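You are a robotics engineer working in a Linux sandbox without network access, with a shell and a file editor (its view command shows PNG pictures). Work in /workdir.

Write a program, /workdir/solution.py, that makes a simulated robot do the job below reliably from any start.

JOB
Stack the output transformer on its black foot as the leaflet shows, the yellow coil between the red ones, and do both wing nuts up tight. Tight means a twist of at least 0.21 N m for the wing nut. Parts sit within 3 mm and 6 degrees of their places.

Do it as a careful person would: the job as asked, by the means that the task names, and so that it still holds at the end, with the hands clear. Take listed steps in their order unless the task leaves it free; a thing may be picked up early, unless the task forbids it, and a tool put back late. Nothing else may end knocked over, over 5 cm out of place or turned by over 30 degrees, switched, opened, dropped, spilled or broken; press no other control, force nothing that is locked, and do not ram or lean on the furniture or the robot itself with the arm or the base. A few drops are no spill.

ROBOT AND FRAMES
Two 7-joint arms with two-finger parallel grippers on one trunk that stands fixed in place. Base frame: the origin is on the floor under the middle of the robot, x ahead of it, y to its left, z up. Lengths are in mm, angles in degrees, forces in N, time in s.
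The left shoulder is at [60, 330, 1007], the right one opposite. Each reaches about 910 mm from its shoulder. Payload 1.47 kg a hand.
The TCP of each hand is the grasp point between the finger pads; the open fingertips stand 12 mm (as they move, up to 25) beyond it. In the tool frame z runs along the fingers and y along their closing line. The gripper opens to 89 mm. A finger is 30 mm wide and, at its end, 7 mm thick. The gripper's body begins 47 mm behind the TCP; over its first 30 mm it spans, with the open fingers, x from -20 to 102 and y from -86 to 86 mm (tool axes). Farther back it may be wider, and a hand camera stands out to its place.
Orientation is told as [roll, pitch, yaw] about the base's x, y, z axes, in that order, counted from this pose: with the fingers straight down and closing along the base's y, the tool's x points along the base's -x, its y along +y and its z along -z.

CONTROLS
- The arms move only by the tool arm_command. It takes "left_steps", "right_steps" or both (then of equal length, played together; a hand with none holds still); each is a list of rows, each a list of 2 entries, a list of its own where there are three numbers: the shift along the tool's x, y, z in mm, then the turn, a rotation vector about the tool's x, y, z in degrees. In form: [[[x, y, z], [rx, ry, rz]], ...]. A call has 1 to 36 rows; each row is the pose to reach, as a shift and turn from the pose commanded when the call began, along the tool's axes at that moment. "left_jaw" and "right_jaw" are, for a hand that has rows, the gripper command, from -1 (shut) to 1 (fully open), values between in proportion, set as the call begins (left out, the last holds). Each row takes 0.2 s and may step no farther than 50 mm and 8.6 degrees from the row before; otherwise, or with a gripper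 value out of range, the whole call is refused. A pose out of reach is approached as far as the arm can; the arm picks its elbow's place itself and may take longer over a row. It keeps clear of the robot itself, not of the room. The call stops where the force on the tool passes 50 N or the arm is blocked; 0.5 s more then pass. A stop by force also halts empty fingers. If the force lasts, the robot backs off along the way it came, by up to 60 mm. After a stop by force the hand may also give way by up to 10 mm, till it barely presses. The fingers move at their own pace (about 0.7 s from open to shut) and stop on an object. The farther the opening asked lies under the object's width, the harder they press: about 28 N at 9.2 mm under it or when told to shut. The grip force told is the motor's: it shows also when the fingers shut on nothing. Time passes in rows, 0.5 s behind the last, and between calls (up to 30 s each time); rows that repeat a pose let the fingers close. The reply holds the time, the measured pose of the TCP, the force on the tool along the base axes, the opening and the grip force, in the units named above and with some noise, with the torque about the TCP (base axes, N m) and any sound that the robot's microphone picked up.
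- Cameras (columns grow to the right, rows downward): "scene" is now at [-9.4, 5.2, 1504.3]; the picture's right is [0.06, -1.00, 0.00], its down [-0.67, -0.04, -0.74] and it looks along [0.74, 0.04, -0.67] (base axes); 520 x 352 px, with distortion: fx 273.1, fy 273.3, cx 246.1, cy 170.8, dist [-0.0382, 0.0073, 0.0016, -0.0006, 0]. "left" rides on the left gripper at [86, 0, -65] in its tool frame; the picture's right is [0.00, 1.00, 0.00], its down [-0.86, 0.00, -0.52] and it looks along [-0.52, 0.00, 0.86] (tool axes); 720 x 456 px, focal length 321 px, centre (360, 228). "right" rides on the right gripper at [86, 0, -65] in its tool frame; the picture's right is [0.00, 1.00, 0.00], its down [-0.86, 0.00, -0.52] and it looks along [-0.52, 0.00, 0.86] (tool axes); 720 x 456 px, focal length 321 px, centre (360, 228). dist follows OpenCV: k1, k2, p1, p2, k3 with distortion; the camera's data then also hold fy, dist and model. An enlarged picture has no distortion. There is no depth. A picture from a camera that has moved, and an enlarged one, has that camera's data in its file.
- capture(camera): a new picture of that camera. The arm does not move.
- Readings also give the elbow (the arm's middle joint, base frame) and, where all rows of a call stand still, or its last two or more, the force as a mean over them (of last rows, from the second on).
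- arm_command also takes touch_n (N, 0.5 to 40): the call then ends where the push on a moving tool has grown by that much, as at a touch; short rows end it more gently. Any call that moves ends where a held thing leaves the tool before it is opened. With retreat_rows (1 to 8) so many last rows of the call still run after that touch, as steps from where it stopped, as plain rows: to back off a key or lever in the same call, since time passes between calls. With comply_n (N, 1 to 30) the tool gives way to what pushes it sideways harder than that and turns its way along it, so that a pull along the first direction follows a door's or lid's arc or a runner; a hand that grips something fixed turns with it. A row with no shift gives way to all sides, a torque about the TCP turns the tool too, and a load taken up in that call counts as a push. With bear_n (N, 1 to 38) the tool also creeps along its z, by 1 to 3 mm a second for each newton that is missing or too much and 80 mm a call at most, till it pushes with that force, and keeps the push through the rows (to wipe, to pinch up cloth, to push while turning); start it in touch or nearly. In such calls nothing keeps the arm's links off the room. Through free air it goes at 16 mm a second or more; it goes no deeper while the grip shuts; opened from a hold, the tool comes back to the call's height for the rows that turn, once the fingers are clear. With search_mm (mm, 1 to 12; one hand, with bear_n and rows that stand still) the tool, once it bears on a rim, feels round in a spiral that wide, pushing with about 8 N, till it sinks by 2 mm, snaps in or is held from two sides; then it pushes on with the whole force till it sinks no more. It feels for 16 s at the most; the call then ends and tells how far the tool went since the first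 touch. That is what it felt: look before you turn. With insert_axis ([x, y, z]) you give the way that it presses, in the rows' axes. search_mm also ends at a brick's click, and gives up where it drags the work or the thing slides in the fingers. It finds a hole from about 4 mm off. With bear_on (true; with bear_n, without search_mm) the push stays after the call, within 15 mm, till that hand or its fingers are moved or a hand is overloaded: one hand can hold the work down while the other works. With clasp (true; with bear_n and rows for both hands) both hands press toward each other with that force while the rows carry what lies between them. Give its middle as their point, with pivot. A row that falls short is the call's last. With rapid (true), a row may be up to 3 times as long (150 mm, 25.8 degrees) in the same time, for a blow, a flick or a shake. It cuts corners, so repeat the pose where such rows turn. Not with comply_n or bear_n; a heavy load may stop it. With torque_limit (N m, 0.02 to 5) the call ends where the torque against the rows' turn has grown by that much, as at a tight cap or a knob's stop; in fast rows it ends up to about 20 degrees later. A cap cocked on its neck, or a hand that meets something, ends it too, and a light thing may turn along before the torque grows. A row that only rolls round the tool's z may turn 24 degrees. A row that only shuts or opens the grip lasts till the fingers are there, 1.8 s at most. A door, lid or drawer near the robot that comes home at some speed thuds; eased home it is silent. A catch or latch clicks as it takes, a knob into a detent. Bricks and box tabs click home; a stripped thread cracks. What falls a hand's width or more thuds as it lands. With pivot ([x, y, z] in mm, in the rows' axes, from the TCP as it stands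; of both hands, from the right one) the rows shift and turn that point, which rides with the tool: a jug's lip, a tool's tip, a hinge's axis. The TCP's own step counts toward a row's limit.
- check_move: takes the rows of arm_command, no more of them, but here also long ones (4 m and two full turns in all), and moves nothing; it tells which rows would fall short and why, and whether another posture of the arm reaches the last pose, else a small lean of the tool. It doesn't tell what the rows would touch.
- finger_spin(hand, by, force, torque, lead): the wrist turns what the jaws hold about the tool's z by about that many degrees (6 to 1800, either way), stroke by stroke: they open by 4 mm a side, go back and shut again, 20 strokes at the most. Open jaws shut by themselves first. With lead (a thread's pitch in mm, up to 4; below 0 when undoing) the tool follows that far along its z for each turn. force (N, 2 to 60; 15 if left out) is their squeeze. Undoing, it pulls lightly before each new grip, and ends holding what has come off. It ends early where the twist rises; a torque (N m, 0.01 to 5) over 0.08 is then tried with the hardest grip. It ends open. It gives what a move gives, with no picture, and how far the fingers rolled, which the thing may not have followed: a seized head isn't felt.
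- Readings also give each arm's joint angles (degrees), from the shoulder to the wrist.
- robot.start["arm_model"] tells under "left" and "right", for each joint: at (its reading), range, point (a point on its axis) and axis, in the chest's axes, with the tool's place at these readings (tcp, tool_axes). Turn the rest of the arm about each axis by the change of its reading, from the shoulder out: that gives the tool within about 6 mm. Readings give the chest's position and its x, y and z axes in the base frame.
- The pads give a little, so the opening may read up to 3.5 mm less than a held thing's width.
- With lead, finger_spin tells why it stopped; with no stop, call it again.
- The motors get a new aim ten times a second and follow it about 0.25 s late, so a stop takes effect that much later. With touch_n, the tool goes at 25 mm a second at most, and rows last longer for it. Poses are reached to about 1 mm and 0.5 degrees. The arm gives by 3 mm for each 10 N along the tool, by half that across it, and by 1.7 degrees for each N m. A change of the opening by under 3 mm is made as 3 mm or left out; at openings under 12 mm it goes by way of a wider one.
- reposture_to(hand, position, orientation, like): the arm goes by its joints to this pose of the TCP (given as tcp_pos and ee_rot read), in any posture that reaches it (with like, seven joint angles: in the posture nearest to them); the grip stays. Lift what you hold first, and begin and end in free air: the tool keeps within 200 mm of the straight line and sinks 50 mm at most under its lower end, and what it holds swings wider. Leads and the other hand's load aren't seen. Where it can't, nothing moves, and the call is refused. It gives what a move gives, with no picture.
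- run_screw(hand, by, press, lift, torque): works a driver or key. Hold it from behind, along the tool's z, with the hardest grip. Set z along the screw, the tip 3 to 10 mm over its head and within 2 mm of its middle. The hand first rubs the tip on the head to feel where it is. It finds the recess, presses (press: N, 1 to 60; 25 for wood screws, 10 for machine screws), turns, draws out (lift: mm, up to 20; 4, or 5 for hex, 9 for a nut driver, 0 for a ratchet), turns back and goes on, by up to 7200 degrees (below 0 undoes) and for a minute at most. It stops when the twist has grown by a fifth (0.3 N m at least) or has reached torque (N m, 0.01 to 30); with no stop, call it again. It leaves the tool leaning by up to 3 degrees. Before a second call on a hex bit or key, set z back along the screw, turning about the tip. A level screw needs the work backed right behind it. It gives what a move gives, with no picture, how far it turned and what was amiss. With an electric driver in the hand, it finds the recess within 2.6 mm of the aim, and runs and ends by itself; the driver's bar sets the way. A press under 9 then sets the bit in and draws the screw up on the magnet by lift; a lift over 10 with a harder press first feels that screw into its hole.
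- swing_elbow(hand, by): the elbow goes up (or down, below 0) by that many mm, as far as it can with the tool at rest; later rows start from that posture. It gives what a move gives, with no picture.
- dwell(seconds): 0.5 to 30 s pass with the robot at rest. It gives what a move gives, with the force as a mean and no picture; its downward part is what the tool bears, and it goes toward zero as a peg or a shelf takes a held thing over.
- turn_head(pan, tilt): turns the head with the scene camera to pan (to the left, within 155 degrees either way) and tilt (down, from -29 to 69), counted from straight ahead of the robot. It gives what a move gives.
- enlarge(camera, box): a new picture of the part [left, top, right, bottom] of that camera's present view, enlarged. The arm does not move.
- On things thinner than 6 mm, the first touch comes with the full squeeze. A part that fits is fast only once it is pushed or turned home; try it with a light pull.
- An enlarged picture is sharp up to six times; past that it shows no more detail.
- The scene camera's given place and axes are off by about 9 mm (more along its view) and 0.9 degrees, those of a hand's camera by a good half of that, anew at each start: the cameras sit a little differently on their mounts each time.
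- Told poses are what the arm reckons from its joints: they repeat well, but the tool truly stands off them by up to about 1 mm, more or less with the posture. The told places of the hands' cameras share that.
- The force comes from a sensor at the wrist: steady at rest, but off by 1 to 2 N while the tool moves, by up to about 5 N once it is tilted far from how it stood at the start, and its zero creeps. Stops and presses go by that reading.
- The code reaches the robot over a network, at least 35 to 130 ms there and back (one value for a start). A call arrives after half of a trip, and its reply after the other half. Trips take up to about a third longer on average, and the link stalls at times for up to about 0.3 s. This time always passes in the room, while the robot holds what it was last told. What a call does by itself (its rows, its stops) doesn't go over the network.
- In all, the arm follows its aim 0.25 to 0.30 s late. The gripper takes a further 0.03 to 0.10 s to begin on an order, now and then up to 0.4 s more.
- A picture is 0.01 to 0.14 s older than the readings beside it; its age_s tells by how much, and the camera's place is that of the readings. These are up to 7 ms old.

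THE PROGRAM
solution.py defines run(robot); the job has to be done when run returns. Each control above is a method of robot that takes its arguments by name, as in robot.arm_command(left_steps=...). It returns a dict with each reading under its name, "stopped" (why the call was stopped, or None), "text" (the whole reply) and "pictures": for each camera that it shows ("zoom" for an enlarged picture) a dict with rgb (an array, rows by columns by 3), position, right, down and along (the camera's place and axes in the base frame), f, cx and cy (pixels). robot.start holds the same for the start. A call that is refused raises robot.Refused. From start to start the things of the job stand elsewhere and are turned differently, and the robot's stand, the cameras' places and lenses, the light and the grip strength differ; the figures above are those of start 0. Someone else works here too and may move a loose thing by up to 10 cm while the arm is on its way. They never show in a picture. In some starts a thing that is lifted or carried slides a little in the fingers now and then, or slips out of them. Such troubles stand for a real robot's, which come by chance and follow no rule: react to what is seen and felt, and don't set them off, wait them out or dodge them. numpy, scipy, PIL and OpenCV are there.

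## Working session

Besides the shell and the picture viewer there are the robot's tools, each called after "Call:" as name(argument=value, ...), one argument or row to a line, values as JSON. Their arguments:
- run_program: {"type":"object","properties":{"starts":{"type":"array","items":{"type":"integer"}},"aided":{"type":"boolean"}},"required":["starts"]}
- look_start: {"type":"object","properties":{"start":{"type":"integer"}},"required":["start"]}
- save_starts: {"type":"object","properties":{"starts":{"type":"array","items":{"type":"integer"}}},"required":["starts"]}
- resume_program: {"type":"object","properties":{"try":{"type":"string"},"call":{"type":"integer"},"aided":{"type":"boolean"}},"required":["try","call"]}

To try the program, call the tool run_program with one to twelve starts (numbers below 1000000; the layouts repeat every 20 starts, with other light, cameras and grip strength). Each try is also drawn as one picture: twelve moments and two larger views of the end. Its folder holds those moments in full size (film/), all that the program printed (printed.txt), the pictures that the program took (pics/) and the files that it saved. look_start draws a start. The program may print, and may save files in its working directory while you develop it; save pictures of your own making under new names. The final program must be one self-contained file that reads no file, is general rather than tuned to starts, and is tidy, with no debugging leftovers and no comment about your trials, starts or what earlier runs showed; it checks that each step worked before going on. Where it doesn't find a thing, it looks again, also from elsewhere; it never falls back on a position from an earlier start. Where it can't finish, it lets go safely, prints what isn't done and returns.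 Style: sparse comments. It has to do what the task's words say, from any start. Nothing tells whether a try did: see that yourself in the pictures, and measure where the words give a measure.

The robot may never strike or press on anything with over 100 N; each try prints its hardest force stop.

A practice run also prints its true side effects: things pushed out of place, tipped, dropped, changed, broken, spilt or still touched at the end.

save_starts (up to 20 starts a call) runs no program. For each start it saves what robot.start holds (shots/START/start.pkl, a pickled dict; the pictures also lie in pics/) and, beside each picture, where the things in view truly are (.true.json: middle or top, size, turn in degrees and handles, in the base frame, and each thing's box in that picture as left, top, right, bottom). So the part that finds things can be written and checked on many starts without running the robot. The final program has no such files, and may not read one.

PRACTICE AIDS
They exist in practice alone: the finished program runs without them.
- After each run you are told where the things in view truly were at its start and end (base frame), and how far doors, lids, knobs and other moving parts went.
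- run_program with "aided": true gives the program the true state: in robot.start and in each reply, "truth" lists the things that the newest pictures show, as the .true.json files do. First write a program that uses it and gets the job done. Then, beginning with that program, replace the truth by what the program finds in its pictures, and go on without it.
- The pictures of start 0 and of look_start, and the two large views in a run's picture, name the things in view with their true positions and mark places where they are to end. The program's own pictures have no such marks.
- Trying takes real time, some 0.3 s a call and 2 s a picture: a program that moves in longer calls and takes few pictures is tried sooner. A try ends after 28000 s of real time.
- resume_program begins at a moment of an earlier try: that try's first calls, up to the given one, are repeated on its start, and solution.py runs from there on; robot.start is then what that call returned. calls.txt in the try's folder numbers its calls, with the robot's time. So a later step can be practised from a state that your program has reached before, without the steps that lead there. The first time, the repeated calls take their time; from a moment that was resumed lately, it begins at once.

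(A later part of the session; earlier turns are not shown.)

```bash
cd /workdir; ls; wc -l src/*; cat mk.sh dev.py; cat src/1_geo.py src/2_parts.py
```

```text
ba.pkl
ba.py
base.py
dev.py
dump.py
e1.py
kin.py
lens.pkl
lib.py
mk.sh
models.py
mont.py
mounts.pkl
ov.pkl
ov.py
pics
rect.py
runs
shots
sm.py
solution.py
src
start0
t.py
t2.py
vis.py
  149 src/1_geo.py
  154 src/2_parts.py
  273 src/3_see.py
  158 src/4_hand.py
  355 src/5_job.py
 1089 total
#!/bin/bash
# ./mk.sh final | ./mk.sh [runs/xxx/stateNNN.pkl] ; optional patch.py appended in dev builds
cd /workdir
if [ "$1" = final ]; then cat src/*.py > solution.py; exit; fi
cat src/*.py > solution.py
[ -f patch.py ] && cat patch.py >> solution.py
cat dev.py >> solution.py
if [ -n "$1" ]; then python3 -c "
import sys,re
print('STATE =',repr(open('$1','rb').read())); print('FROM =',int(re.findall(r'state(\d+)','$1')[0]))" >> solution.py; else echo "STATE = None" >> solution.py; fi


# ---- DEV TAIL
import pickle, time, os, traceback
np.set_printoptions(precision=2, suppress=True, linewidth=220)
LOG = open('log.txt', 'w'); CALLS = [0]; NOW = [0]; PICS = []
def log(*a): print(CALLS[0], '%.0fs' % NOW[0], *a, file=LOG, flush=True)
def ps(T): return '[%.1f %.1f %.1f y%.1f t%.1f]' % (*T[:3, 3], yaw_of(T), min(tilt_of(T), 180 - tilt_of(T)))
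def kname(b): return b.kind.name if hasattr(b, 'kind') else '-'
class Spy:
    def __init__(s, r): s.r = r; s.start = r.start; s.Refused = r.Refused
    def __getattr__(s, n):
        if n in ('r',) or n.startswith('__'): raise AttributeError(n)
        def f(**k):
            r = getattr(s.r, n)(**k); CALLS[0] += 1; NOW[0] = r.get('time_s', NOW[0])
            if n in ('arm_command', 'reposture_to'):
                side = k.get('hand') or ('left' if 'left_steps' in k else 'right')
                o = {a: (np.round(b, 2).tolist() if not isinstance(b, str) else b) for a, b in k.items() if not a.endswith('steps') and a not in ('hand', 'position', 'orientation', 'like')}
                x = [l for l in r['text'].split('\n') if not l.startswith(('left', 'right', 'chest', 'head', 'time_s'))]
                log('   >', side[0], len(k.get(side + '_steps', [])), o or '', r[side + '_tcp_pos'], r[side + '_ee_rot'], 'F', r[side + '_contact_force'], 'Tz', r[side + '_ft_torque'][2], 'w', r[side + '_gripper_width'], ' '.join(x)[:170])
            return r
        return f
_refine = refine
def refine(sights, priors, others=(), reaches=(2, 1.2, 0.7, 0.5)):
    q = _refine(sights, priors, others, reaches); v, b = sights[0]
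    if v.f > 330:
        if not hasattr(v, 'n'): v.n = CALLS[0]; cv2.imwrite('z%03d.png' % v.n, v.rgb[..., ::-1]); PICS.append((v.n, dict(told=v.told, f=v.f, centre=v.centre, lens=v.lens.T, fingers=v.fingers), []))
        PICS[[p[0] for p in PICS].index(v.n)][2].append((kname(b), b.T.copy(), q, [(kname(o), o.T.copy()) for o in others if o is not b]))
        log('     fit', kname(b), ps(b.T), '%.2f' % q, 'z%03d' % v.n)
    return q
def wrapm(name):
    f = getattr(Job, name)
    def g(self, *a, **k):
        if name == 'build':
            rs = [h.robot for h in self.hands] + [self.robot]; self.robot = None
            for h in self.hands: h.robot = None
            st = dict(board=self.board, done=self.done, act=getattr(self.active, 'side', None), by=getattr(self.measured_by, 'side', None),
                      stack=[(p.kind.name, p.T) for p in self.stack], loose=[(p.kind.name, p.T, p.share) for p in self.loose],
                      hands=[(h.shoulder, h.lens.T, h.bias, h.aim) for h in self.hands])
            pickle.dump(st, open('state%03d.pkl' % CALLS[0], 'wb')); self.robot = rs[0]
            for h in self.hands: h.robot = rs[0]
            log('BUILD', self.done, a[0].kind.name, '' if self.done else ' '.join(p.kind.name[:3] + '%.2f' % p.share for p in self.loose))
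        try: r = f(self, *a, **k)
        except Trouble as t: log('TROUBLE in', name, t); raise
        if name == 'plan' and r: log('  plan', r[0].side, r[1:])
        if name == 'sight_held': log('  held', step_of(inv(pose(R=DOWN)) @ a[1].held))
        if name == 'confirm': log('  seat off', step_of(inv(self.seat(a[2])) @ a[1].T))
        return r
    setattr(Job, name, g)
for n in ('build', 'plan', 'take', 'insert', 'confirm', 'sight_held'): wrapm(n)
_run = run; _init = Job.__init__
def run(robot):
    robot = Spy(robot)
    if STATE:
        st = pickle.load(open(STATE, 'rb')) if isinstance(STATE, str) else pickle.loads(STATE); CALLS[0] = FROM
        robot.start = dict(robot.start, arm_model={s: dict(point=[[0, 0, 0]]) for s in ('left', 'right')})
        def init(self, r):
            _init(self, r); K = {k.name: k for k in LOOSE + (FOOT,)}; H = {h.side: h for h in self.hands}
            self.board, self.done, self.active, self.measured_by = st['board'], st['done'], H.get(st['act']), H.get(st['by'])
            self.stack = [Part(K[n], T) for n, T in st['stack']]
            for n, T, q in st['loose']: self.loose.append(Part(K[n], T)); self.loose[-1].share = q
            for h, x in zip(self.hands, st['hands']): h.shoulder, h.lens.T, h.bias, h.aim = x; h.offsets = [h.bias] * 5
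        Job.__init__ = init
    try: _run(robot)
    except Exception: log(traceback.format_exc()); print(traceback.format_exc()[-600:])
    pickle.dump([(n, {k: v for k, v in d.items() if k != 'fingers'}, f) for n, d, f in PICS], open('fits.pkl', 'wb'))
"""Stacks the output transformer on its foot and does both wing nuts up."""
from copy import copy
from itertools import product

import cv2
import numpy as np
from numpy.linalg import inv, norm
from scipy.spatial.transform import Rotation

UP = np.array([0.0, 0.0, 1.0])


class Trouble(Exception):
    """A step did not work out."""


# ---------------------------------------------------------------- poses

def turn(v):
    return Rotation.from_rotvec(v, degrees=True).as_matrix()


def turn_of(T):
    return Rotation.from_matrix(T[:3, :3]).as_rotvec(degrees=True)


def pose(p=(0, 0, 0), R=np.eye(3)):
    T = np.eye(4)
    T[:3, :3], T[:3, 3] = R, p
    return T


def step(x=0.0, y=0.0, z=0.0, rx=0.0, ry=0.0, rz=0.0):
    return pose((x, y, z), turn([rx, ry, rz]))


def step_of(T):
    return np.r_[T[:3, 3], turn_of(T)]


def framed(p, axes):
    return pose(p, Rotation.from_matrix(np.transpose(axes)).as_matrix())


def apply(T, P):
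    return np.asarray(P) @ T[:3, :3].T + T[:3, 3]


def unit(v):
    return v / norm(v, axis=-1, keepdims=True)


def yaw_of(T):
    return np.degrees(np.arctan2(-T[0, 1], T[1, 1]))


def tilt_of(T):
    return np.degrees(np.arccos(np.clip(T[2, 2], -1, 1)))


def level(T):
    return step(*T[:3, 3], rz=yaw_of(T))


def wrap(angle, period=360):
    return (angle + period / 2) % period - period / 2


def spread(span, pitch):
    n = int(round(span / pitch))
    return np.arange(-n, n + 1) * pitch


def lattice(x=0, y=0, z=0, rx=0, ry=0, rz=0):
    d = np.stack(np.meshgrid(x, y, z, rx, ry, rz, indexing='ij'), -1).reshape(-1, 6)
    T = np.tile(np.eye(4), (len(d), 1, 1))
    T[:, :3, 3], T[:, :3, :3] = d[:, :3], turn(d[:, 3:])
    return T


# ---------------------------------------------------------------- shapes

class Shape:
    """Points along a thing's edges, and the boxes and rods that it fills."""

    def __init__(self):
        self.marks = np.zeros((0, 7))
        self.boxes, self.rods = [], []

    def line(self, a, b, n, radius=0.0):
        a, b = np.array(a, float), np.array(b, float)
        rows = [np.r_[a + t * (b - a), unit(b - a), radius] for t in (np.arange(n) + 0.5) / n]
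        self.marks = np.vstack([self.marks, rows])

    def ring(self, x, y, z, r, n):
        a = (np.arange(n) + 0.5) * 2 * np.pi / n
        rows = [[x + r * c, y + r * s, z, -s, c, 0, 0] for c, s in zip(np.cos(a), np.sin(a))]
        self.marks = np.vstack([self.marks, rows])

    def rect(self, x, a, b, z, na, nb, cut=1.0):
        for k in (-1, 1):
            self.line((x - a + cut, k * b, z), (x + a - cut, k * b, z), na)
            self.line((x + k * a, cut - b, z), (x + k * a, b - cut, z), nb)

    def posts(self, x, a, b, z0, z1, n):
        for i in (-1, 1):
            for k in (-1, 1):
                self.line((x + i * a, k * b, z0), (x + i * a, k * b, z1), n)

    def flanks(self, x, r, z0, z1, n):
        for k in (-1, 1):
            self.line((x, 0, z0), (x, 0, z1), n, k * r)

    def box(self, a, b):
        self.boxes.append((np.minimum(a, b), np.maximum(a, b)))

    def rod(self, x, y, r, z0, z1):
        self.rods.append((x, y, r, z0, z1))


class Body:
    """A shape at a pose."""

    def __init__(self, shape, T):
        self.shape, self.T = shape, T

    def outline(self, eye):
        """Edge points and their directions in the body's frame, as seen from eye."""
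        P, D, radius = np.split(self.shape.marks, (3, 6), axis=1)
        return P + radius * unit(np.cross(D, P - apply(inv(self.T), eye)) + 1e-9), D

    def hides(self, eye, P, grow):
        o = apply(inv(self.T), eye)
        d = apply(inv(self.T), P) - o
        d[abs(d) < 1e-9] = 1e-9
        out = np.zeros(len(P), bool)
        for lo, hi in self.shape.boxes:
            a, b = (lo - grow - o) / d, (hi + grow - o) / d
            out |= np.maximum(np.minimum(a, b).max(1), 0) < np.minimum(np.maximum(a, b).min(1), 1)
        for x, y, r, z0, z1 in self.shape.rods:
            e, dd = o[:2] - (x, y), (d[:, :2] ** 2).sum(1)
            mid = -d[:, :2] @ e / dd
            half = np.sqrt(np.maximum(mid ** 2 - (e @ e - (r + grow) ** 2) / dd, 0))
            a, b = (z0 - grow - o[2]) / d[:, 2], (z1 + grow - o[2]) / d[:, 2]
            enter = np.maximum(np.maximum(mid - half, np.minimum(a, b)), 0)
            out |= enter < np.minimum(np.minimum(mid + half, np.maximum(a, b)), 1)
        return out


# ---------------------------------------------------------------- the parts
# Frames: origin at the bottom's middle, x along the foot's length, z up. Sizes in mm.

STUD_X, STUD_TOP, POCKET_Z = 54.0, 103.0, 4.0
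BOARD_HALF = (400.0, 140.0)


def foot_shape():
    s = Shape()
    s.rect(0, 42.0, 16.1, 10.7, 16, 6, 2)
    s.rect(0, 40.65, 14.75, 10.7, 8, 3, 3)
    for k in (-1, 1):
        s.line((-34, k * 39.85, 3.55), (34, k * 39.85, 3.55), 12)
        s.line((-34, k * 39.85, 0), (34, k * 39.85, 0), 12)
        s.line((-40, k * 16.1, 3.55), (40, k * 16.1, 3.55), 8)
        s.flanks(k * STUD_X, 2.96, 10, STUD_TOP - 20, 20)
        s.ring(k * STUD_X, 0, STUD_TOP + 0.1, 1.98, 12)
        s.rod(k * STUD_X, 0, 2.96, 0, STUD_TOP - 1)
        s.rod(k * STUD_X, 0, 5.5, 0, 7.5)
    s.box((-75, -40, 0), (75, 40, 3.55))
    s.box((-42, -16.1, 0), (42, 16.1, POCKET_Z))
    for k in (-1, 1):
        s.box((-42, k * 14.8, 0), (42, k * 16.1, 10.7))
        s.box((k * 40.7, -16.1, 0), (k * 42, 16.1, 10.7))
    return s


def core_shape():
    s = Shape()
    for x, a, n in ((0, 12.56, 8), (31.75, 6.2, 4), (-31.75, 6.2, 4)):
        s.rect(x, a, 12.41, 50.8, n, 8)
        s.posts(x, a, 12.41, 14.6, 48.8, 6)
        s.box((x - a, -12.41, 0), (x + a, 12.41, 50.8))
    for i in (-1, 1):
        for k in (-1, 1):
            s.line((i * 13.6, k * 12.41, 12.62), (i * 24.5, k * 12.41, 12.62), 3)
    s.rect(0, 37.94, 12.41, 0, 4, 4)
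    s.box((-37.94, -12.41, 0), (37.94, 12.41, 12.62))
    return s


def coil_shape():
    s = Shape()
    s.rect(0, 24.72, 27.02, 12.09, 12, 12, 5.5)
    s.rect(0, 13.23, 13.05, 12.09, 10, 10)
    s.rect(0, 24.72, 27.02, 0, 5, 5, 6)
    s.box((-24.72, -27.02, 0), (24.72, 27.02, 12.09))
    return s


def bar_shape():
    s = Shape()
    s.rect(0, 37.91, 12.32, 12.58, 20, 10)
    s.rect(0, 37.91, 12.32, 0.12, 8, 5)
    s.posts(0, 37.91, 12.32, 1, 11.5, 3)
    s.box((-37.91, -12.32, 0.12), (37.91, 12.32, 12.58))
    return s


def channel_shape():
    s = Shape()
    s.rect(0, 66.76, 16.42, 11.86, 28, 10)
    for k in (-1, 1):
        s.ring(k * STUD_X, 0, 11.86, 3.73, 16)
        s.line((-64.7, k * 16.42, 0), (64.7, k * 16.42, 0), 10)
    s.box((-66.76, -16.42, 0), (66.76, 16.42, 11.86))
    return s


def strip_shape():
    s = Shape()
    s.rect(0, 66.92, 16.88, 3.6, 28, 10)
    s.rect(0, 66.92, 16.88, 0, 10, 5)
    for k in (-1, 1):
        s.ring(k * STUD_X, 0, 3.6, 3.68, 16)
        for x in (-18, 0, 18):
            s.ring(x, k * 9, 10.39, 2.19, 6)
            s.rod(x, k * 9, 2.19, 3.6, 10.39)
    s.box((-66.92, -16.88, 0), (66.92, 16.88, 3.6))
    return s


def sleeve_shape(outer=8.03, inner=3.5, height=13.94):
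    s = Shape()
    s.ring(0, 0, height, outer, 32)
    s.ring(0, 0, height, inner, 20)
    s.ring(0, 0, 0, outer, 24)
    s.flanks(0, outer, 1, height - 1, 5)
    s.rod(0, 0, outer, 0, height)
    return s


def nut_shape():
    s = sleeve_shape(6.8, 3.3, 8.95)
    wing = [(7.15, 2.48), (11.85, 3.87), (16.42, 10.88), (15.48, 16.84), (11, 17.33), (8.02, 12.77)]
    for e in (-1, 1):
        for y in (-1.25, 1.25):
            for (x0, z0), (x1, z1), n in zip(wing, wing[1:], (2, 3, 3, 2, 4)):
                s.line((e * x0, y, z0), (e * x1, y, z1), n)
        for x0, x1, z0, z1 in ((6, 10, 3.5, 11), (9, 12.5, 4.8, 14), (12, 15.7, 10, 16.3)):
            s.box((e * x0, -1.25, z0), (e * x1, 1.25, z1))
    return s


def tip_z(width):
    """How far the fingertips stand beyond the TCP."""
    return np.sqrt(55 ** 2 - (width / 2 - 8.9) ** 2) - 30.04


def finger_bulk(width):
    s, tip = Shape(), tip_z(width)
    for k in (-1, 1):
        for x, thick, back, front in ((15.5, 7.5, 45, 0), (9, 14, 45, 7), (16, 26, 90, 38)):
            s.box((-x, k * (width / 2 + 0.7), tip - back), (x, k * (width / 2 + thick), tip - front))
    return s


def finger_edges():
    """Outline of the fully open fingers, in the tool's frame."""
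    s = Shape()
    for k in (-1, 1):
        s.line((-14.49, k * 44.35, -14), (-14.57, k * 44.35, 7), 10)
        s.line((-11, k * 44.35, 10.55), (10, k * 44.35, 10.63), 12)
        s.line((15.37, k * 47.3, 10.13), (15.37, k * 50.7, 10.13), 8)
        s.line((16.07, k * 51.21, -3), (16.03, k * 51.21, 7), 10)
    return s


class Kind:
    """half: footprint; tint: mean and spread of its colour against the board's (see tints);
    low: where the fingertips end, over its bottom; stand: how high a rest may hold it."""

    def __init__(self, name, shape, half, height, tint, low=1.3, stand=0.0, hole=0.0, symmetry=180):
        self.name, self.shape, self.half, self.height = name, shape, half, height
        self.tint, self.low, self.stand, self.hole, self.symmetry = tint, low, stand, hole, symmetry
        self.width = 2 * half[1]
        self.small = half[0] < 20


IRON = ((-0.6, -0.19, -0.24), (0.4, 0.07, 0.08))
FOOT = Kind('foot', foot_shape(), (75, 40), 3.55, ((-0.9, -0.17, -0.2), (0.6, 0.07, 0.08)))
CORE = Kind('core', core_shape(), (38, 12.7), 50.8, IRON, low=16)
RED = Kind('red coil', coil_shape(), (24.7, 27), 12.1, ((-1.2, 0.95, -0.08), (0.7, 0.35, 0.3)), hole=10)
YELLOW = Kind('yellow coil', coil_shape(), (24.7, 27), 12.1, ((0, 0.05, 1.3), (0.5, 0.15, 0.4)), hole=10)
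BAR = Kind('bar', bar_shape(), (38, 12.7), 12.7, IRON, low=0.5, stand=8)
CHANNEL = Kind('channel', channel_shape(), (66.8, 16.5), 11.9, ((0.2, -0.21, -0.22), (0.4, 0.07, 0.08)),
               low=0.5, stand=5)
COLLAR = Kind('collar', sleeve_shape(), (8, 8), 13.94, ((0.42, -0.15, -0.17), (0.25, 0.07, 0.08)),
              low=2, symmetry=30)
STRIP = Kind('strip', strip_shape(), (66.9, 17), 3.6, ((-0.33, 0.13, -0.05), (0.35, 0.06, 0.08)),
             low=-5, stand=8)
NUT = Kind('wing nut', nut_shape(), (13, 6.8), 8.95, ((0, 0.04, 0.6), (0.8, 0.16, 0.28)), low=1.5)
```

```bash
cd /workdir; cat src/3_see.py
```

```text
# ---------------------------------------------------------------- fitting shapes to pictures

FIRM = 0.15
LENS_PRIOR = (np.eye(4), [5, 5, 8, 0.5, 0.5, 0.5])
MOUNT = framed((86, 0, -65), [(0, 1, 0), (-0.856, 0, -0.517), (-0.517, 0, 0.856)])


class View:
    """A picture; lens.T corrects the told place of its camera."""

    def __init__(self, picture, lens, width=None):
        self.rgb, self.lens = picture['rgb'], lens
        self.f, self.centre = picture['f'], np.array([picture['cx'], picture['cy']])
        self.size = np.array(self.rgb.shape[1::-1])
        self.told = framed(picture['position'], [picture[k] for k in ('right', 'down', 'along')])
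        self.tool = self.told @ inv(MOUNT)
        self.fingers = [] if width is None else [Body(finger_bulk(width), self.tool)]
        self.blurred = {}

    @property
    def camera(self):
        return self.told @ self.lens.T

    def project(self, P):
        Q = apply(inv(self.camera), P)
        return self.centre + self.f * Q[..., :2] / np.maximum(Q[..., 2:], 1), Q[..., 2]

    def sample(self, uv, blur):
        blur = min((0.8, 1.6, 3.2, 6.4), key=lambda b: abs(np.log(b / blur)))
        if blur not in self.blurred:
            self.blurred[blur] = np.sqrt(cv2.GaussianBlur(self.rgb.astype('f4'), (0, 0), blur) + 4)
        rows = (uv - 0.5).astype('f4').reshape(-1, uv.shape[-2], 2)
        out = [cv2.remap(self.blurred[blur], rows[i:i + 30000], None, cv2.INTER_LINEAR,
                         borderMode=cv2.BORDER_REPLICATE) for i in range(0, len(rows), 30000)]
        return np.concatenate(out).reshape(*uv.shape[:-1], 3)

    def hidden(self):
        """The pixels that the fingers may cover."""
        mask = np.zeros(self.rgb.shape[:2], 'u1')
        for body in self.fingers:
            for lo, hi in body.shape.boxes:
                uv = self.project(apply(body.T, list(product(*zip(lo, hi)))))[0]
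                cv2.fillConvexPoly(mask, cv2.convexHull(np.clip(uv, -9999, 9999).astype('i4')), 1)
        return mask > 0

    def visible(self, body, others):
        eye = self.camera[:3, 3]
        P, D = body.outline(eye)
        W = apply(body.T, P)
        uv, depth = self.project(W)
        ok = (depth > 15) & (uv > 4).all(1) & (uv < self.size - 4).all(1)
        ok &= norm(np.cross(D @ body.T[:3, :3].T, unit(W - eye)), axis=1) > 0.2
        ok &= ~body.hides(eye, W, -0.2)
        for other in self.fingers + list(others):
            if other is not body:
                ok &= ~other.hides(eye, W, 0.4)
        return P[ok], D[ok]

    def edges(self, body, others, reach):
        """Each visible point, the plane of sight through the edge found near it, and its pixel size."""
        P, D = self.visible(body, others)
        if len(P) == 0:
            return P, D, np.zeros(0), np.zeros(0)
        uv, depth = self.project(apply(body.T, P))
        t = unit(self.project(apply(body.T, P + 0.1 * D))[0] - uv)
        n, scale = t[:, ::-1] * (1, -1), self.f / depth
        pitch = np.maximum(reach * scale / 10, 0.4)
        across = (np.arange(-12, 13) * pitch[:, None])[:, None, :, None] * n[:, None, None]
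        along = (np.linspace(-1, 1, 5) * np.maximum(0.35 * scale, 1.5)[:, None])[:, :, None, None]
        blur = max(np.median(pitch), 0.8)
        profile = self.sample(uv[:, None, None] + across + along * t[:, None, None], blur).mean(1)
        g = norm(profile[:, 2:] - profile[:, :-2], axis=2) / (2 * pitch[:, None]) * max(blur, 1.2)
        peak = (g[:, 1:-1] >= g[:, :-2]) & (g[:, 1:-1] > g[:, 2:])
        worth = np.sqrt(g[:, 1:-1]) * peak * np.exp(-0.5 * (np.arange(-10, 11) / 7) ** 2)
        i, j = np.arange(len(P)), worth.argmax(1) + 1
        a, b, c = g[i, j - 1], g[i, j], g[i, j + 1]
        off = (j - 11 + 0.5 * (a - c) / np.minimum(a - 2 * b + c, -1e-6)) * pitch
        ray = np.c_[(uv + off[:, None] * n - self.centre) / self.f, np.ones(len(P))]
        planes = unit(np.cross(ray, np.c_[t, np.zeros(len(P))]))
        return P, planes, 1 / scale, b * (worth.max(1) > 0)

    def contrast(self, body, others, steps, blur_mm):
        """Summed edge strength along the outline, for each step away from the body's pose."""
        P, D = self.visible(body, others)
        if len(P) < 6:
            return np.zeros(len(steps))
        keep = slice(None, None, len(P) // 120 + 1)
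        T = body.T @ steps
        W, D = (np.einsum('aij,nj->ani', T[:, :3, :3], v[keep]) for v in (P, D))
        uv, depth = self.project(W + T[:, None, :3, 3])
        blur = max(blur_mm * self.f / np.median(depth), 0.8)
        n = unit(self.project(W + T[:, None, :3, 3] + 0.1 * D)[0] - uv + 1e-9)[..., ::-1] * (blur, -blur)
        g = norm(self.sample(uv + n, blur) - self.sample(uv - n, blur), axis=-1)
        return (g / (g + 0.7)).mean(1) * len(P)


def snap(views, body, others, steps, blur_mm):
    body.T = body.T @ steps[sum(v.contrast(body, others, steps, blur_mm) for v in views).argmax()]


def refine(sights, priors, others=(), reaches=(2, 1.2, 0.7, 0.5)):
    """Moves the bodies (or lenses) in priors, {body: (pose, spread)}, till the outlines of the
    (view, body) sights lie on the pictures' edges. Gives the share of points that then do."""
    slot = {body: slice(6 * i, 6 * i + 6) for i, body in enumerate(priors)}
    stiffness = np.concatenate([1 / np.square(sd, dtype=float) for _, sd in priors.values()])
    for reach in reaches:
        found = [view.edges(body, others, reach) for view, body in sights]
        for _ in range(3):
            H = np.diag(stiffness)
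            b = stiffness * np.concatenate([step_of(inv(T) @ k.T) for k, (T, _) in priors.items()])
            hits = 0
            for (view, body), (P, planes, pixel, strength) in zip(sights, found):
                M = inv(view.camera) @ body.T
                Q, own = apply(M, P), planes @ M[:3, :3]
                miss = (Q * planes).sum(1)
                J = np.zeros((len(P), len(b)))
                if body in slot:
                    J[:, slot[body]] = np.c_[own, np.radians(np.cross(P, own))]
                if view.lens in slot:
                    J[:, slot[view.lens]] = -np.c_[planes, np.radians(np.cross(Q, planes))]
                firm = np.clip((strength - 0.05) / FIRM, 0, 1)
                soft = np.maximum(reach / 3, 0.7 * pixel)
                weight = firm / (1 + (miss / soft) ** 2) ** 2 / (0.2 + pixel) ** 2
                H, b = H + J.T @ (J * weight[:, None]), b + J.T @ (weight * miss)
                hits += firm[abs(miss) < np.maximum(0.22, 0.6 * pixel)].sum()
            move = -np.linalg.solve(H, b)
            for body in priors:
                body.T = body.T @ step(*move[slot[body]])
    return hits / max(sum(len(f[0]) for f in found), 20)


def calibrate(views, fingers):
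    """Finds how the camera sits on its mount from close-ups of the open fingers."""
    lens = views[0].lens
    lens.T = np.eye(4)
    shifts = lattice(spread(15, 1.5), spread(15, 1.5), spread(24, 1.5))
    steps = MOUNT @ inv(shifts) @ inv(MOUNT)
    lens.T = shifts[sum(v.contrast(fingers, (), steps, 1.0) for v in views).argmax()]
    prior = {lens: LENS_PRIOR}
    return refine([(v, fingers) for v in views], prior, reaches=(3, 2, 1.2, 0.7, 0.5))


# ---------------------------------------------------------------- finding things

def tints(rgb):
    """Logarithms of green, of red over green and of green over blue."""
    r, g, b = np.moveaxis(np.log(cv2.GaussianBlur(rgb.astype('f4'), (0, 0), 0.6) + 3), -1, 0)
    return np.dstack([g, r - g, g - b])


def against_board(rgb):
    """Tints less those of the tan board, or None if no board shows."""
    t = tints(rgb)
    tan = (t[..., 0] > 4.2) & (abs(t[..., 1] - 0.2) < 0.15) & (abs(t[..., 2] - 0.28) < 0.16)
    tan = cv2.erode((tan & (t[..., 1] + t[..., 2] > 0.26)).astype('u1'), np.ones((5, 5)))
    count, label, stats, _ = cv2.connectedComponentsWithStats(tan)
    if count < 2 or stats[1:, -1].max() < 300:
        return None
    return t - np.median(t[label == 1 + stats[1:, -1].argmax()], axis=0)


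def find_board(picture):
    """The board's rough pose from the head camera; its known size tells its height."""
    t = tints(picture['rgb'])
    K = np.array([[picture['f'], 0, picture['cx']], [0, picture['fy'], picture['cy']], [0, 0, 1]])
    eye, axes = np.array(picture['position']), np.array([picture[k] for k in ('right', 'down', 'along')])
    found = []
    for tan in product((0.12, 0.17, 0.22, 0.27, 0.32), (0.18, 0.23, 0.28, 0.33, 0.38)):
        mask = (t[..., 0] > 3.9) & (abs(t[..., 1:] - tan) < 0.1).all(-1)
        mask = cv2.morphologyEx(mask.astype('u1'), cv2.MORPH_OPEN, np.ones((3, 3)))
        for blob in cv2.findContours(mask, cv2.RETR_EXTERNAL, cv2.CHAIN_APPROX_NONE)[0]:
            if cv2.contourArea(blob) < 800:
                continue
            flat = cv2.undistortPoints(blob + 0.5, K, np.array(picture['dist'], float))[:, 0]
            rays = np.c_[flat, np.ones(len(flat))] @ axes
            ground = (1000 * rays[:, :2] / np.maximum(-rays[:, 2:], 0.05)).astype('f4')
            middle, (a, b), angle = cv2.minAreaRect(ground)
            scale = 2 * BOARD_HALF[0] / max(a, b)
            place, fill = eye + scale * np.r_[middle, -1000], cv2.contourArea(ground) / (a * b)
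            shaped = fill > 0.7 and abs(min(a, b) * scale / (2 * BOARD_HALF[1]) - 1) < 0.15
            if shaped and norm(place[:2]) < 1000 and 500 < place[2] < 1100:
                found.append((fill, *place, (angle + 90 * (b > a)) % 180))
    if not found:
        return None
    _, x, y, z, yaw = np.median(sorted(found)[len(found) // 2:], axis=0)
    return step(x, y, z, rz=yaw)


def fit_board(view, rough):
    """The board's pose from its long edges in a hand's picture."""
    t = against_board(view.rgb)
    if t is None:
        return None
    s = Shape()
    s.rect(0, *BOARD_HALF, 0, 100, 20, 4)
    board, view = Body(s, rough), copy(view)
    warmth = np.clip(1 - abs(t[..., 1] + t[..., 2]) / 0.44, 0, 1) * (t[..., 0] > -0.7)
    view.rgb, view.blurred = np.dstack([200 + 300 * warmth] * 3), {}
    snap([view], board, (), lattice(0, spread(48, 4), spread(60, 4), rz=spread(4, 1)), 3.0)
    snap([view], board, (), lattice(spread(90, 2)), 2.0)
    share = refine([(view, board)], {board: (rough, [50, 50, 50, 0.01, 0.01, 5])}, reaches=(10, 6, 3, 2))
    return level(board.T) if share > 0.4 else None


def spot(view, kind, board, most=5):
    """Rough poses where the picture shows a kind's colour in the shape of its footprint."""
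    t = against_board(view.rgb)
    if t is None:
        return []
    mean, sd = np.array(kind.tint)
    likeness = np.exp(-0.5 * (((t - mean) / sd) ** 2).sum(-1) ** 2 / 4)
    likeness[view.hidden()] = 0
    cell = 1.0 if kind.small else 2.0
    grid = np.meshgrid(spread(BOARD_HALF[0] + 130, cell), spread(BOARD_HALF[1] + 130, cell))
    P = apply(board, np.dstack([*grid, np.full(grid[0].shape, kind.stand + kind.height)]))
    plan = cv2.remap(likeness.astype('f4'), (view.project(P)[0] - 0.5).astype('f4'), None, cv2.INTER_LINEAR)
    a, b = kind.half
    x, y = np.meshgrid(*[spread(np.hypot(a, b) + 10, cell)] * 2)
    yaws = [0] if kind is COLLAR else np.arange(0, 180, 30 if kind.small else 7.5)
    scores = []
    for yaw in np.radians(yaws):
        u, v = abs(x * np.cos(yaw) + y * np.sin(yaw)), abs(y * np.cos(yaw) - x * np.sin(yaw))
        out = np.maximum(u - a, v - b)
        hole = np.maximum(u, v) < kind.hole
        inside, around = (out < -1) & ~hole, (out > 3) & (out < 10) | hole
        scores.append(cv2.filter2D(plan, -1, (inside / inside.sum() - around / around.sum()).astype('f4')))
    score, which = np.max(scores, 0), np.argmax(scores, 0)
    score[(abs(grid[0]) > BOARD_HALF[0]) | (abs(grid[1]) > BOARD_HALF[1])] *= 0.5
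    found = []
    while len(found) < most and score.max() > 0.18:
        i = np.unravel_index(score.argmax(), score.shape)
        found.append((score[i], step(*P[i] - UP * kind.height, rz=yaw_of(board) + yaws[which[i]])))
        score[norm(P - P[i], axis=-1) < max(min(a, b) * 1.5, a, 18)] = 0
    return found


def fit_standing(view, kind, body, others, span, rise):
    """Fits an upright thing that stands within span (sideways) and rise (in height) of its pose."""
    start = body.T = level(body.T)
    ray = inv(body.T)[:3, :3] @ (body.T[:3, 3] - view.camera[:3, 3])
    along_sight = [step(*ray * z / ray[2]) for z in spread(rise, 3)]
    pitch = max(span / 6, 0.7) if kind.small else max(span / 6, 1.2)
    turns = 0 if kind is COLLAR else spread(90, 7.5) if kind is NUT else spread(min(span, 9), 1.5)
    if kind.hole and span > 8:
        turns = np.r_[turns, turns + 90]
    steps = lattice(spread(span, pitch), spread(span, pitch), rz=turns)
    snap([view], body, others, np.concatenate([s @ steps for s in along_sight]), 0.7 * pitch)
    sd = [span, span, max(rise, 0.3 if kind.small else 1), 0.05, 0.05, 0.01 if kind is COLLAR else 10]
    prior = step(*body.T[:2, 3], start[2, 3], rz=yaw_of(body.T))
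    return refine([(view, body)], {body: (prior, sd)}, others, (1.5 * pitch, 1.5, 1, 0.7, 0.5))


def fit_held(view, kind, body, others):
    """Fits a part between the pads, where it may have slid or swung."""
    start = body.T
    span, pitch = (8, 1.0) if kind.small else (12, 1.5)
    swing = spread(21, 3) if kind.small else spread(16, 2)
    pivot = step(z=kind.height / 2)
    steps = pivot @ lattice(spread(span, pitch), 0, spread(span, pitch), ry=swing) @ inv(pivot)
    best, share = start, 0
    for wide in (False, True):
        body.T = start
        if wide:
            snap([view], body, others, steps, 0.7 * pitch)
        sd = [3, 0.3, 3, 0.4, 3, 1] if wide else [0.7, 0.3, 0.3, 0.4, 0.3, 1]
        sd[5] *= 0.01 if kind is COLLAR else 1
        got = refine([(view, body)], {body: (body.T, sd)}, others, (1.5, 1, 0.7, 0.5))
        if got > share + 0.06 * wide:
            best, share = body.T, got
    body.T = best
    return share
```

```bash
cd /workdir; cat src/4_hand.py
```

```text
# ---------------------------------------------------------------- the arms

DOWN = np.diag([-1.0, 1.0, -1.0])
OPEN = 89.0


def attitude(yaw, lean=0.0):
    """Fingers down; a lean raises the camera's side."""
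    return turn([0, 0, yaw]) @ turn([0, lean, 0]) @ DOWN


def raised(T, by):
    return pose(by * UP) @ T


def at_height(T, z):
    return raised(T, z - T[2, 3])


class Hand:
    def __init__(self, robot, side):
        start = robot.start
        self.robot, self.side, self.sign = robot, side, 1 if side == 'left' else -1
        joint = np.array(start['arm_model'][side]['point'][0])
        self.shoulder = np.array(start['chest position']) + joint @ np.array(start['chest axes'])
        self.lens = Body(None, np.eye(4))
        self.reply, self.bias, self.offsets = start, np.zeros(3), []
        self.aim, self.finger_sights = self.tool, []

    def read(self, name):
        return np.array(self.reply[f'{self.side}_{name}'])

    @property
    def tool(self):
        R = Rotation.from_euler('xyz', self.read('ee_rot'), degrees=True).as_matrix() @ DOWN
        return pose(self.read('tcp_pos') + self.bias, R)

    @property
    def width(self):
        return float(self.read('gripper_width'))

    def wrist(self, T):
        return apply(T, (0, 0, -246.8)) - self.shoulder

    def spare_reach(self, T):
        w = self.wrist(T)
        a = w @ T[:3, 2]
        return 648.8 - np.hypot(a, np.sqrt(w @ w - a * a) - 76)

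    def bearing(self, T):
        x, y = T[:2, 3] - self.shoulder[:2]
        return np.degrees(np.arctan2(y, x))

    def roll(self, T):
        """The last joint's angle from the middle of its range, counted like the yaw."""
        return wrap(yaw_of(T) - self.bearing(T) - 180)

    def ease(self, T, spare=4.0):
        """The pose, tipped about the fingertips just enough to lie within reach."""
        for _ in range(6):
            lack = spare - self.spare_reach(T)
            if lack < 0.05:
                break
            tip = pose(apply(T, (0, 0, 22)))
            T = tip @ pose(R=turn(unit(np.cross(self.wrist(T), UP)) * min(lack / 4.6, 8))) @ inv(tip) @ T
        return T

    def send(self, poses, width=None, **options):
        """Plays one row for each pose and gives the reason if the call was stopped."""
        for i in range(0, len(poses), 36):
            rows = [step_of(inv(self.aim) @ T).reshape(2, 3).tolist() for T in poses[i:i + 36]]
            call = {f'{self.side}_steps': rows, **options}
            if width is not None:
                call[f'{self.side}_jaw'] = float(np.clip(2 * width / OPEN - 1, -1, 1))
            self.reply = self.robot.arm_command(**call)
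            self.aim = poses[i:i + 36][-1]
            if self.reply['stopped'] or 'bear_n' in options or 'measured one' in self.reply['text']:
                self.aim = self.tool
            if self.reply['stopped']:
                return self.reply['stopped']
        return None

    def path(self, goals, pace):
        """Rows through the goals, rolling the way that the wrist allows."""
        rows, a = [self.aim], self.aim
        for b in goals:
            by = self.roll(b) - self.roll(a) + self.bearing(b) - self.bearing(a)
            rest = turn_of(inv(a) @ step(rz=-by) @ b)
            n = int(max(norm(b[:3, 3] - a[:3, 3]) / pace, abs(by) / 8, norm(rest) / 8) * 6) + 1
            fine = [self.ease(pose(a[:3, 3] + s * (b[:3, 3] - a[:3, 3]),
                                   turn([0, 0, s * by]) @ a[:3, :3] @ turn(s * rest)))
                    for s in np.arange(1, n + 1) / n]
            for T, following in zip(fine, fine[1:]):
                d = step_of(inv(rows[-1]) @ following)
                if norm(d[:3]) > pace or norm(d[3:]) > 8.3:
                    rows.append(T)
            rows.append(fine[-1])
            a = b
        return rows[1:]

    def go(self, *goals, width=None, pace=45.0, exact=False):
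        """A move through free air. An exact one ends with a step that clears the motors' dead band."""
        if exact:
            goals = (*goals[:-1], raised(goals[-1], 2.5) @ step(rz=1.2), raised(goals[-1], 2.5) @ step(rz=1.2), goals[-1])
        rows = self.path(goals, pace)
        why = self.send(rows + rows[-1:] * exact, width)
        if why:
            raise Trouble(why)

    def lower(self, goal, slow, touch=5.0):
        """Straight down to the goal, slowly where slow(height left) says so; tells if it touched."""
        left, rows = self.aim[2, 3] - goal[2, 3], []
        while left > 0:
            left -= 1.3 if slow(left) else 4.0
            rows.append(self.ease(raised(goal, max(left, 0))))
        return self.send(rows or [self.ease(goal)], touch_n=touch)

    def jaws(self, width):
        self.send([self.aim], width)

    def reposture(self, T):
        rpy = Rotation.from_matrix(T[:3, :3] @ DOWN).as_euler('xyz', degrees=True)
        like = [-self.sign * self.bearing(T), 25, 0, 75, 0, 70, self.sign * self.roll(T)]
        self.reply = self.robot.reposture_to(hand=self.side, position=T[:3, 3].tolist(),
                                             orientation=rpy.tolist(), like=[float(q) for q in like])
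        self.aim = self.tool
        if self.reply['stopped']:
            raise Trouble(self.reply['stopped'])

    def shoot(self, box=None):
        if box is None:
            picture = self.robot.capture(camera=self.side)['pictures'][self.side]
        else:
            picture = self.robot.enlarge(camera=self.side, box=[int(round(v)) for v in box])['pictures']['zoom']
        view = View(picture, self.lens, self.width)
        self.offsets.append(view.tool[:3, 3] - self.read('tcp_pos'))
        shift = np.median(self.offsets[-15:], axis=0) - self.bias
        self.bias, self.aim = self.bias + shift, pose(shift) @ self.aim
        return view

    def zoom(self, points):
        """A close-up of the points."""
        Q = apply(inv(self.tool @ MOUNT @ self.lens.T), points)
        uv = np.clip((360, 228) + 321 * Q[:, :2] / np.maximum(Q[:, 2:], 10), 0, (720, 456))
        full = np.array([720, 456])
        half = full / 2 * np.clip((np.ptp(uv, axis=0) / full).max(), 1 / 6, 0.98)
        middle = np.clip((uv.min(0) + uv.max(0)) / 2, half, full - half)
        return self.shoot([*middle - half, *middle + half])

    def calibrate(self):
        views = [self.shoot(box) for box in ((100, 250, 310, 383), (410, 250, 620, 383))]
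        for view in views:
            view.fingers = []
        fingers = Body(finger_edges(), views[0].tool)
        self.finger_sights = [(view, fingers) for view in views]
        return calibrate(views, fingers) > 0.8
```

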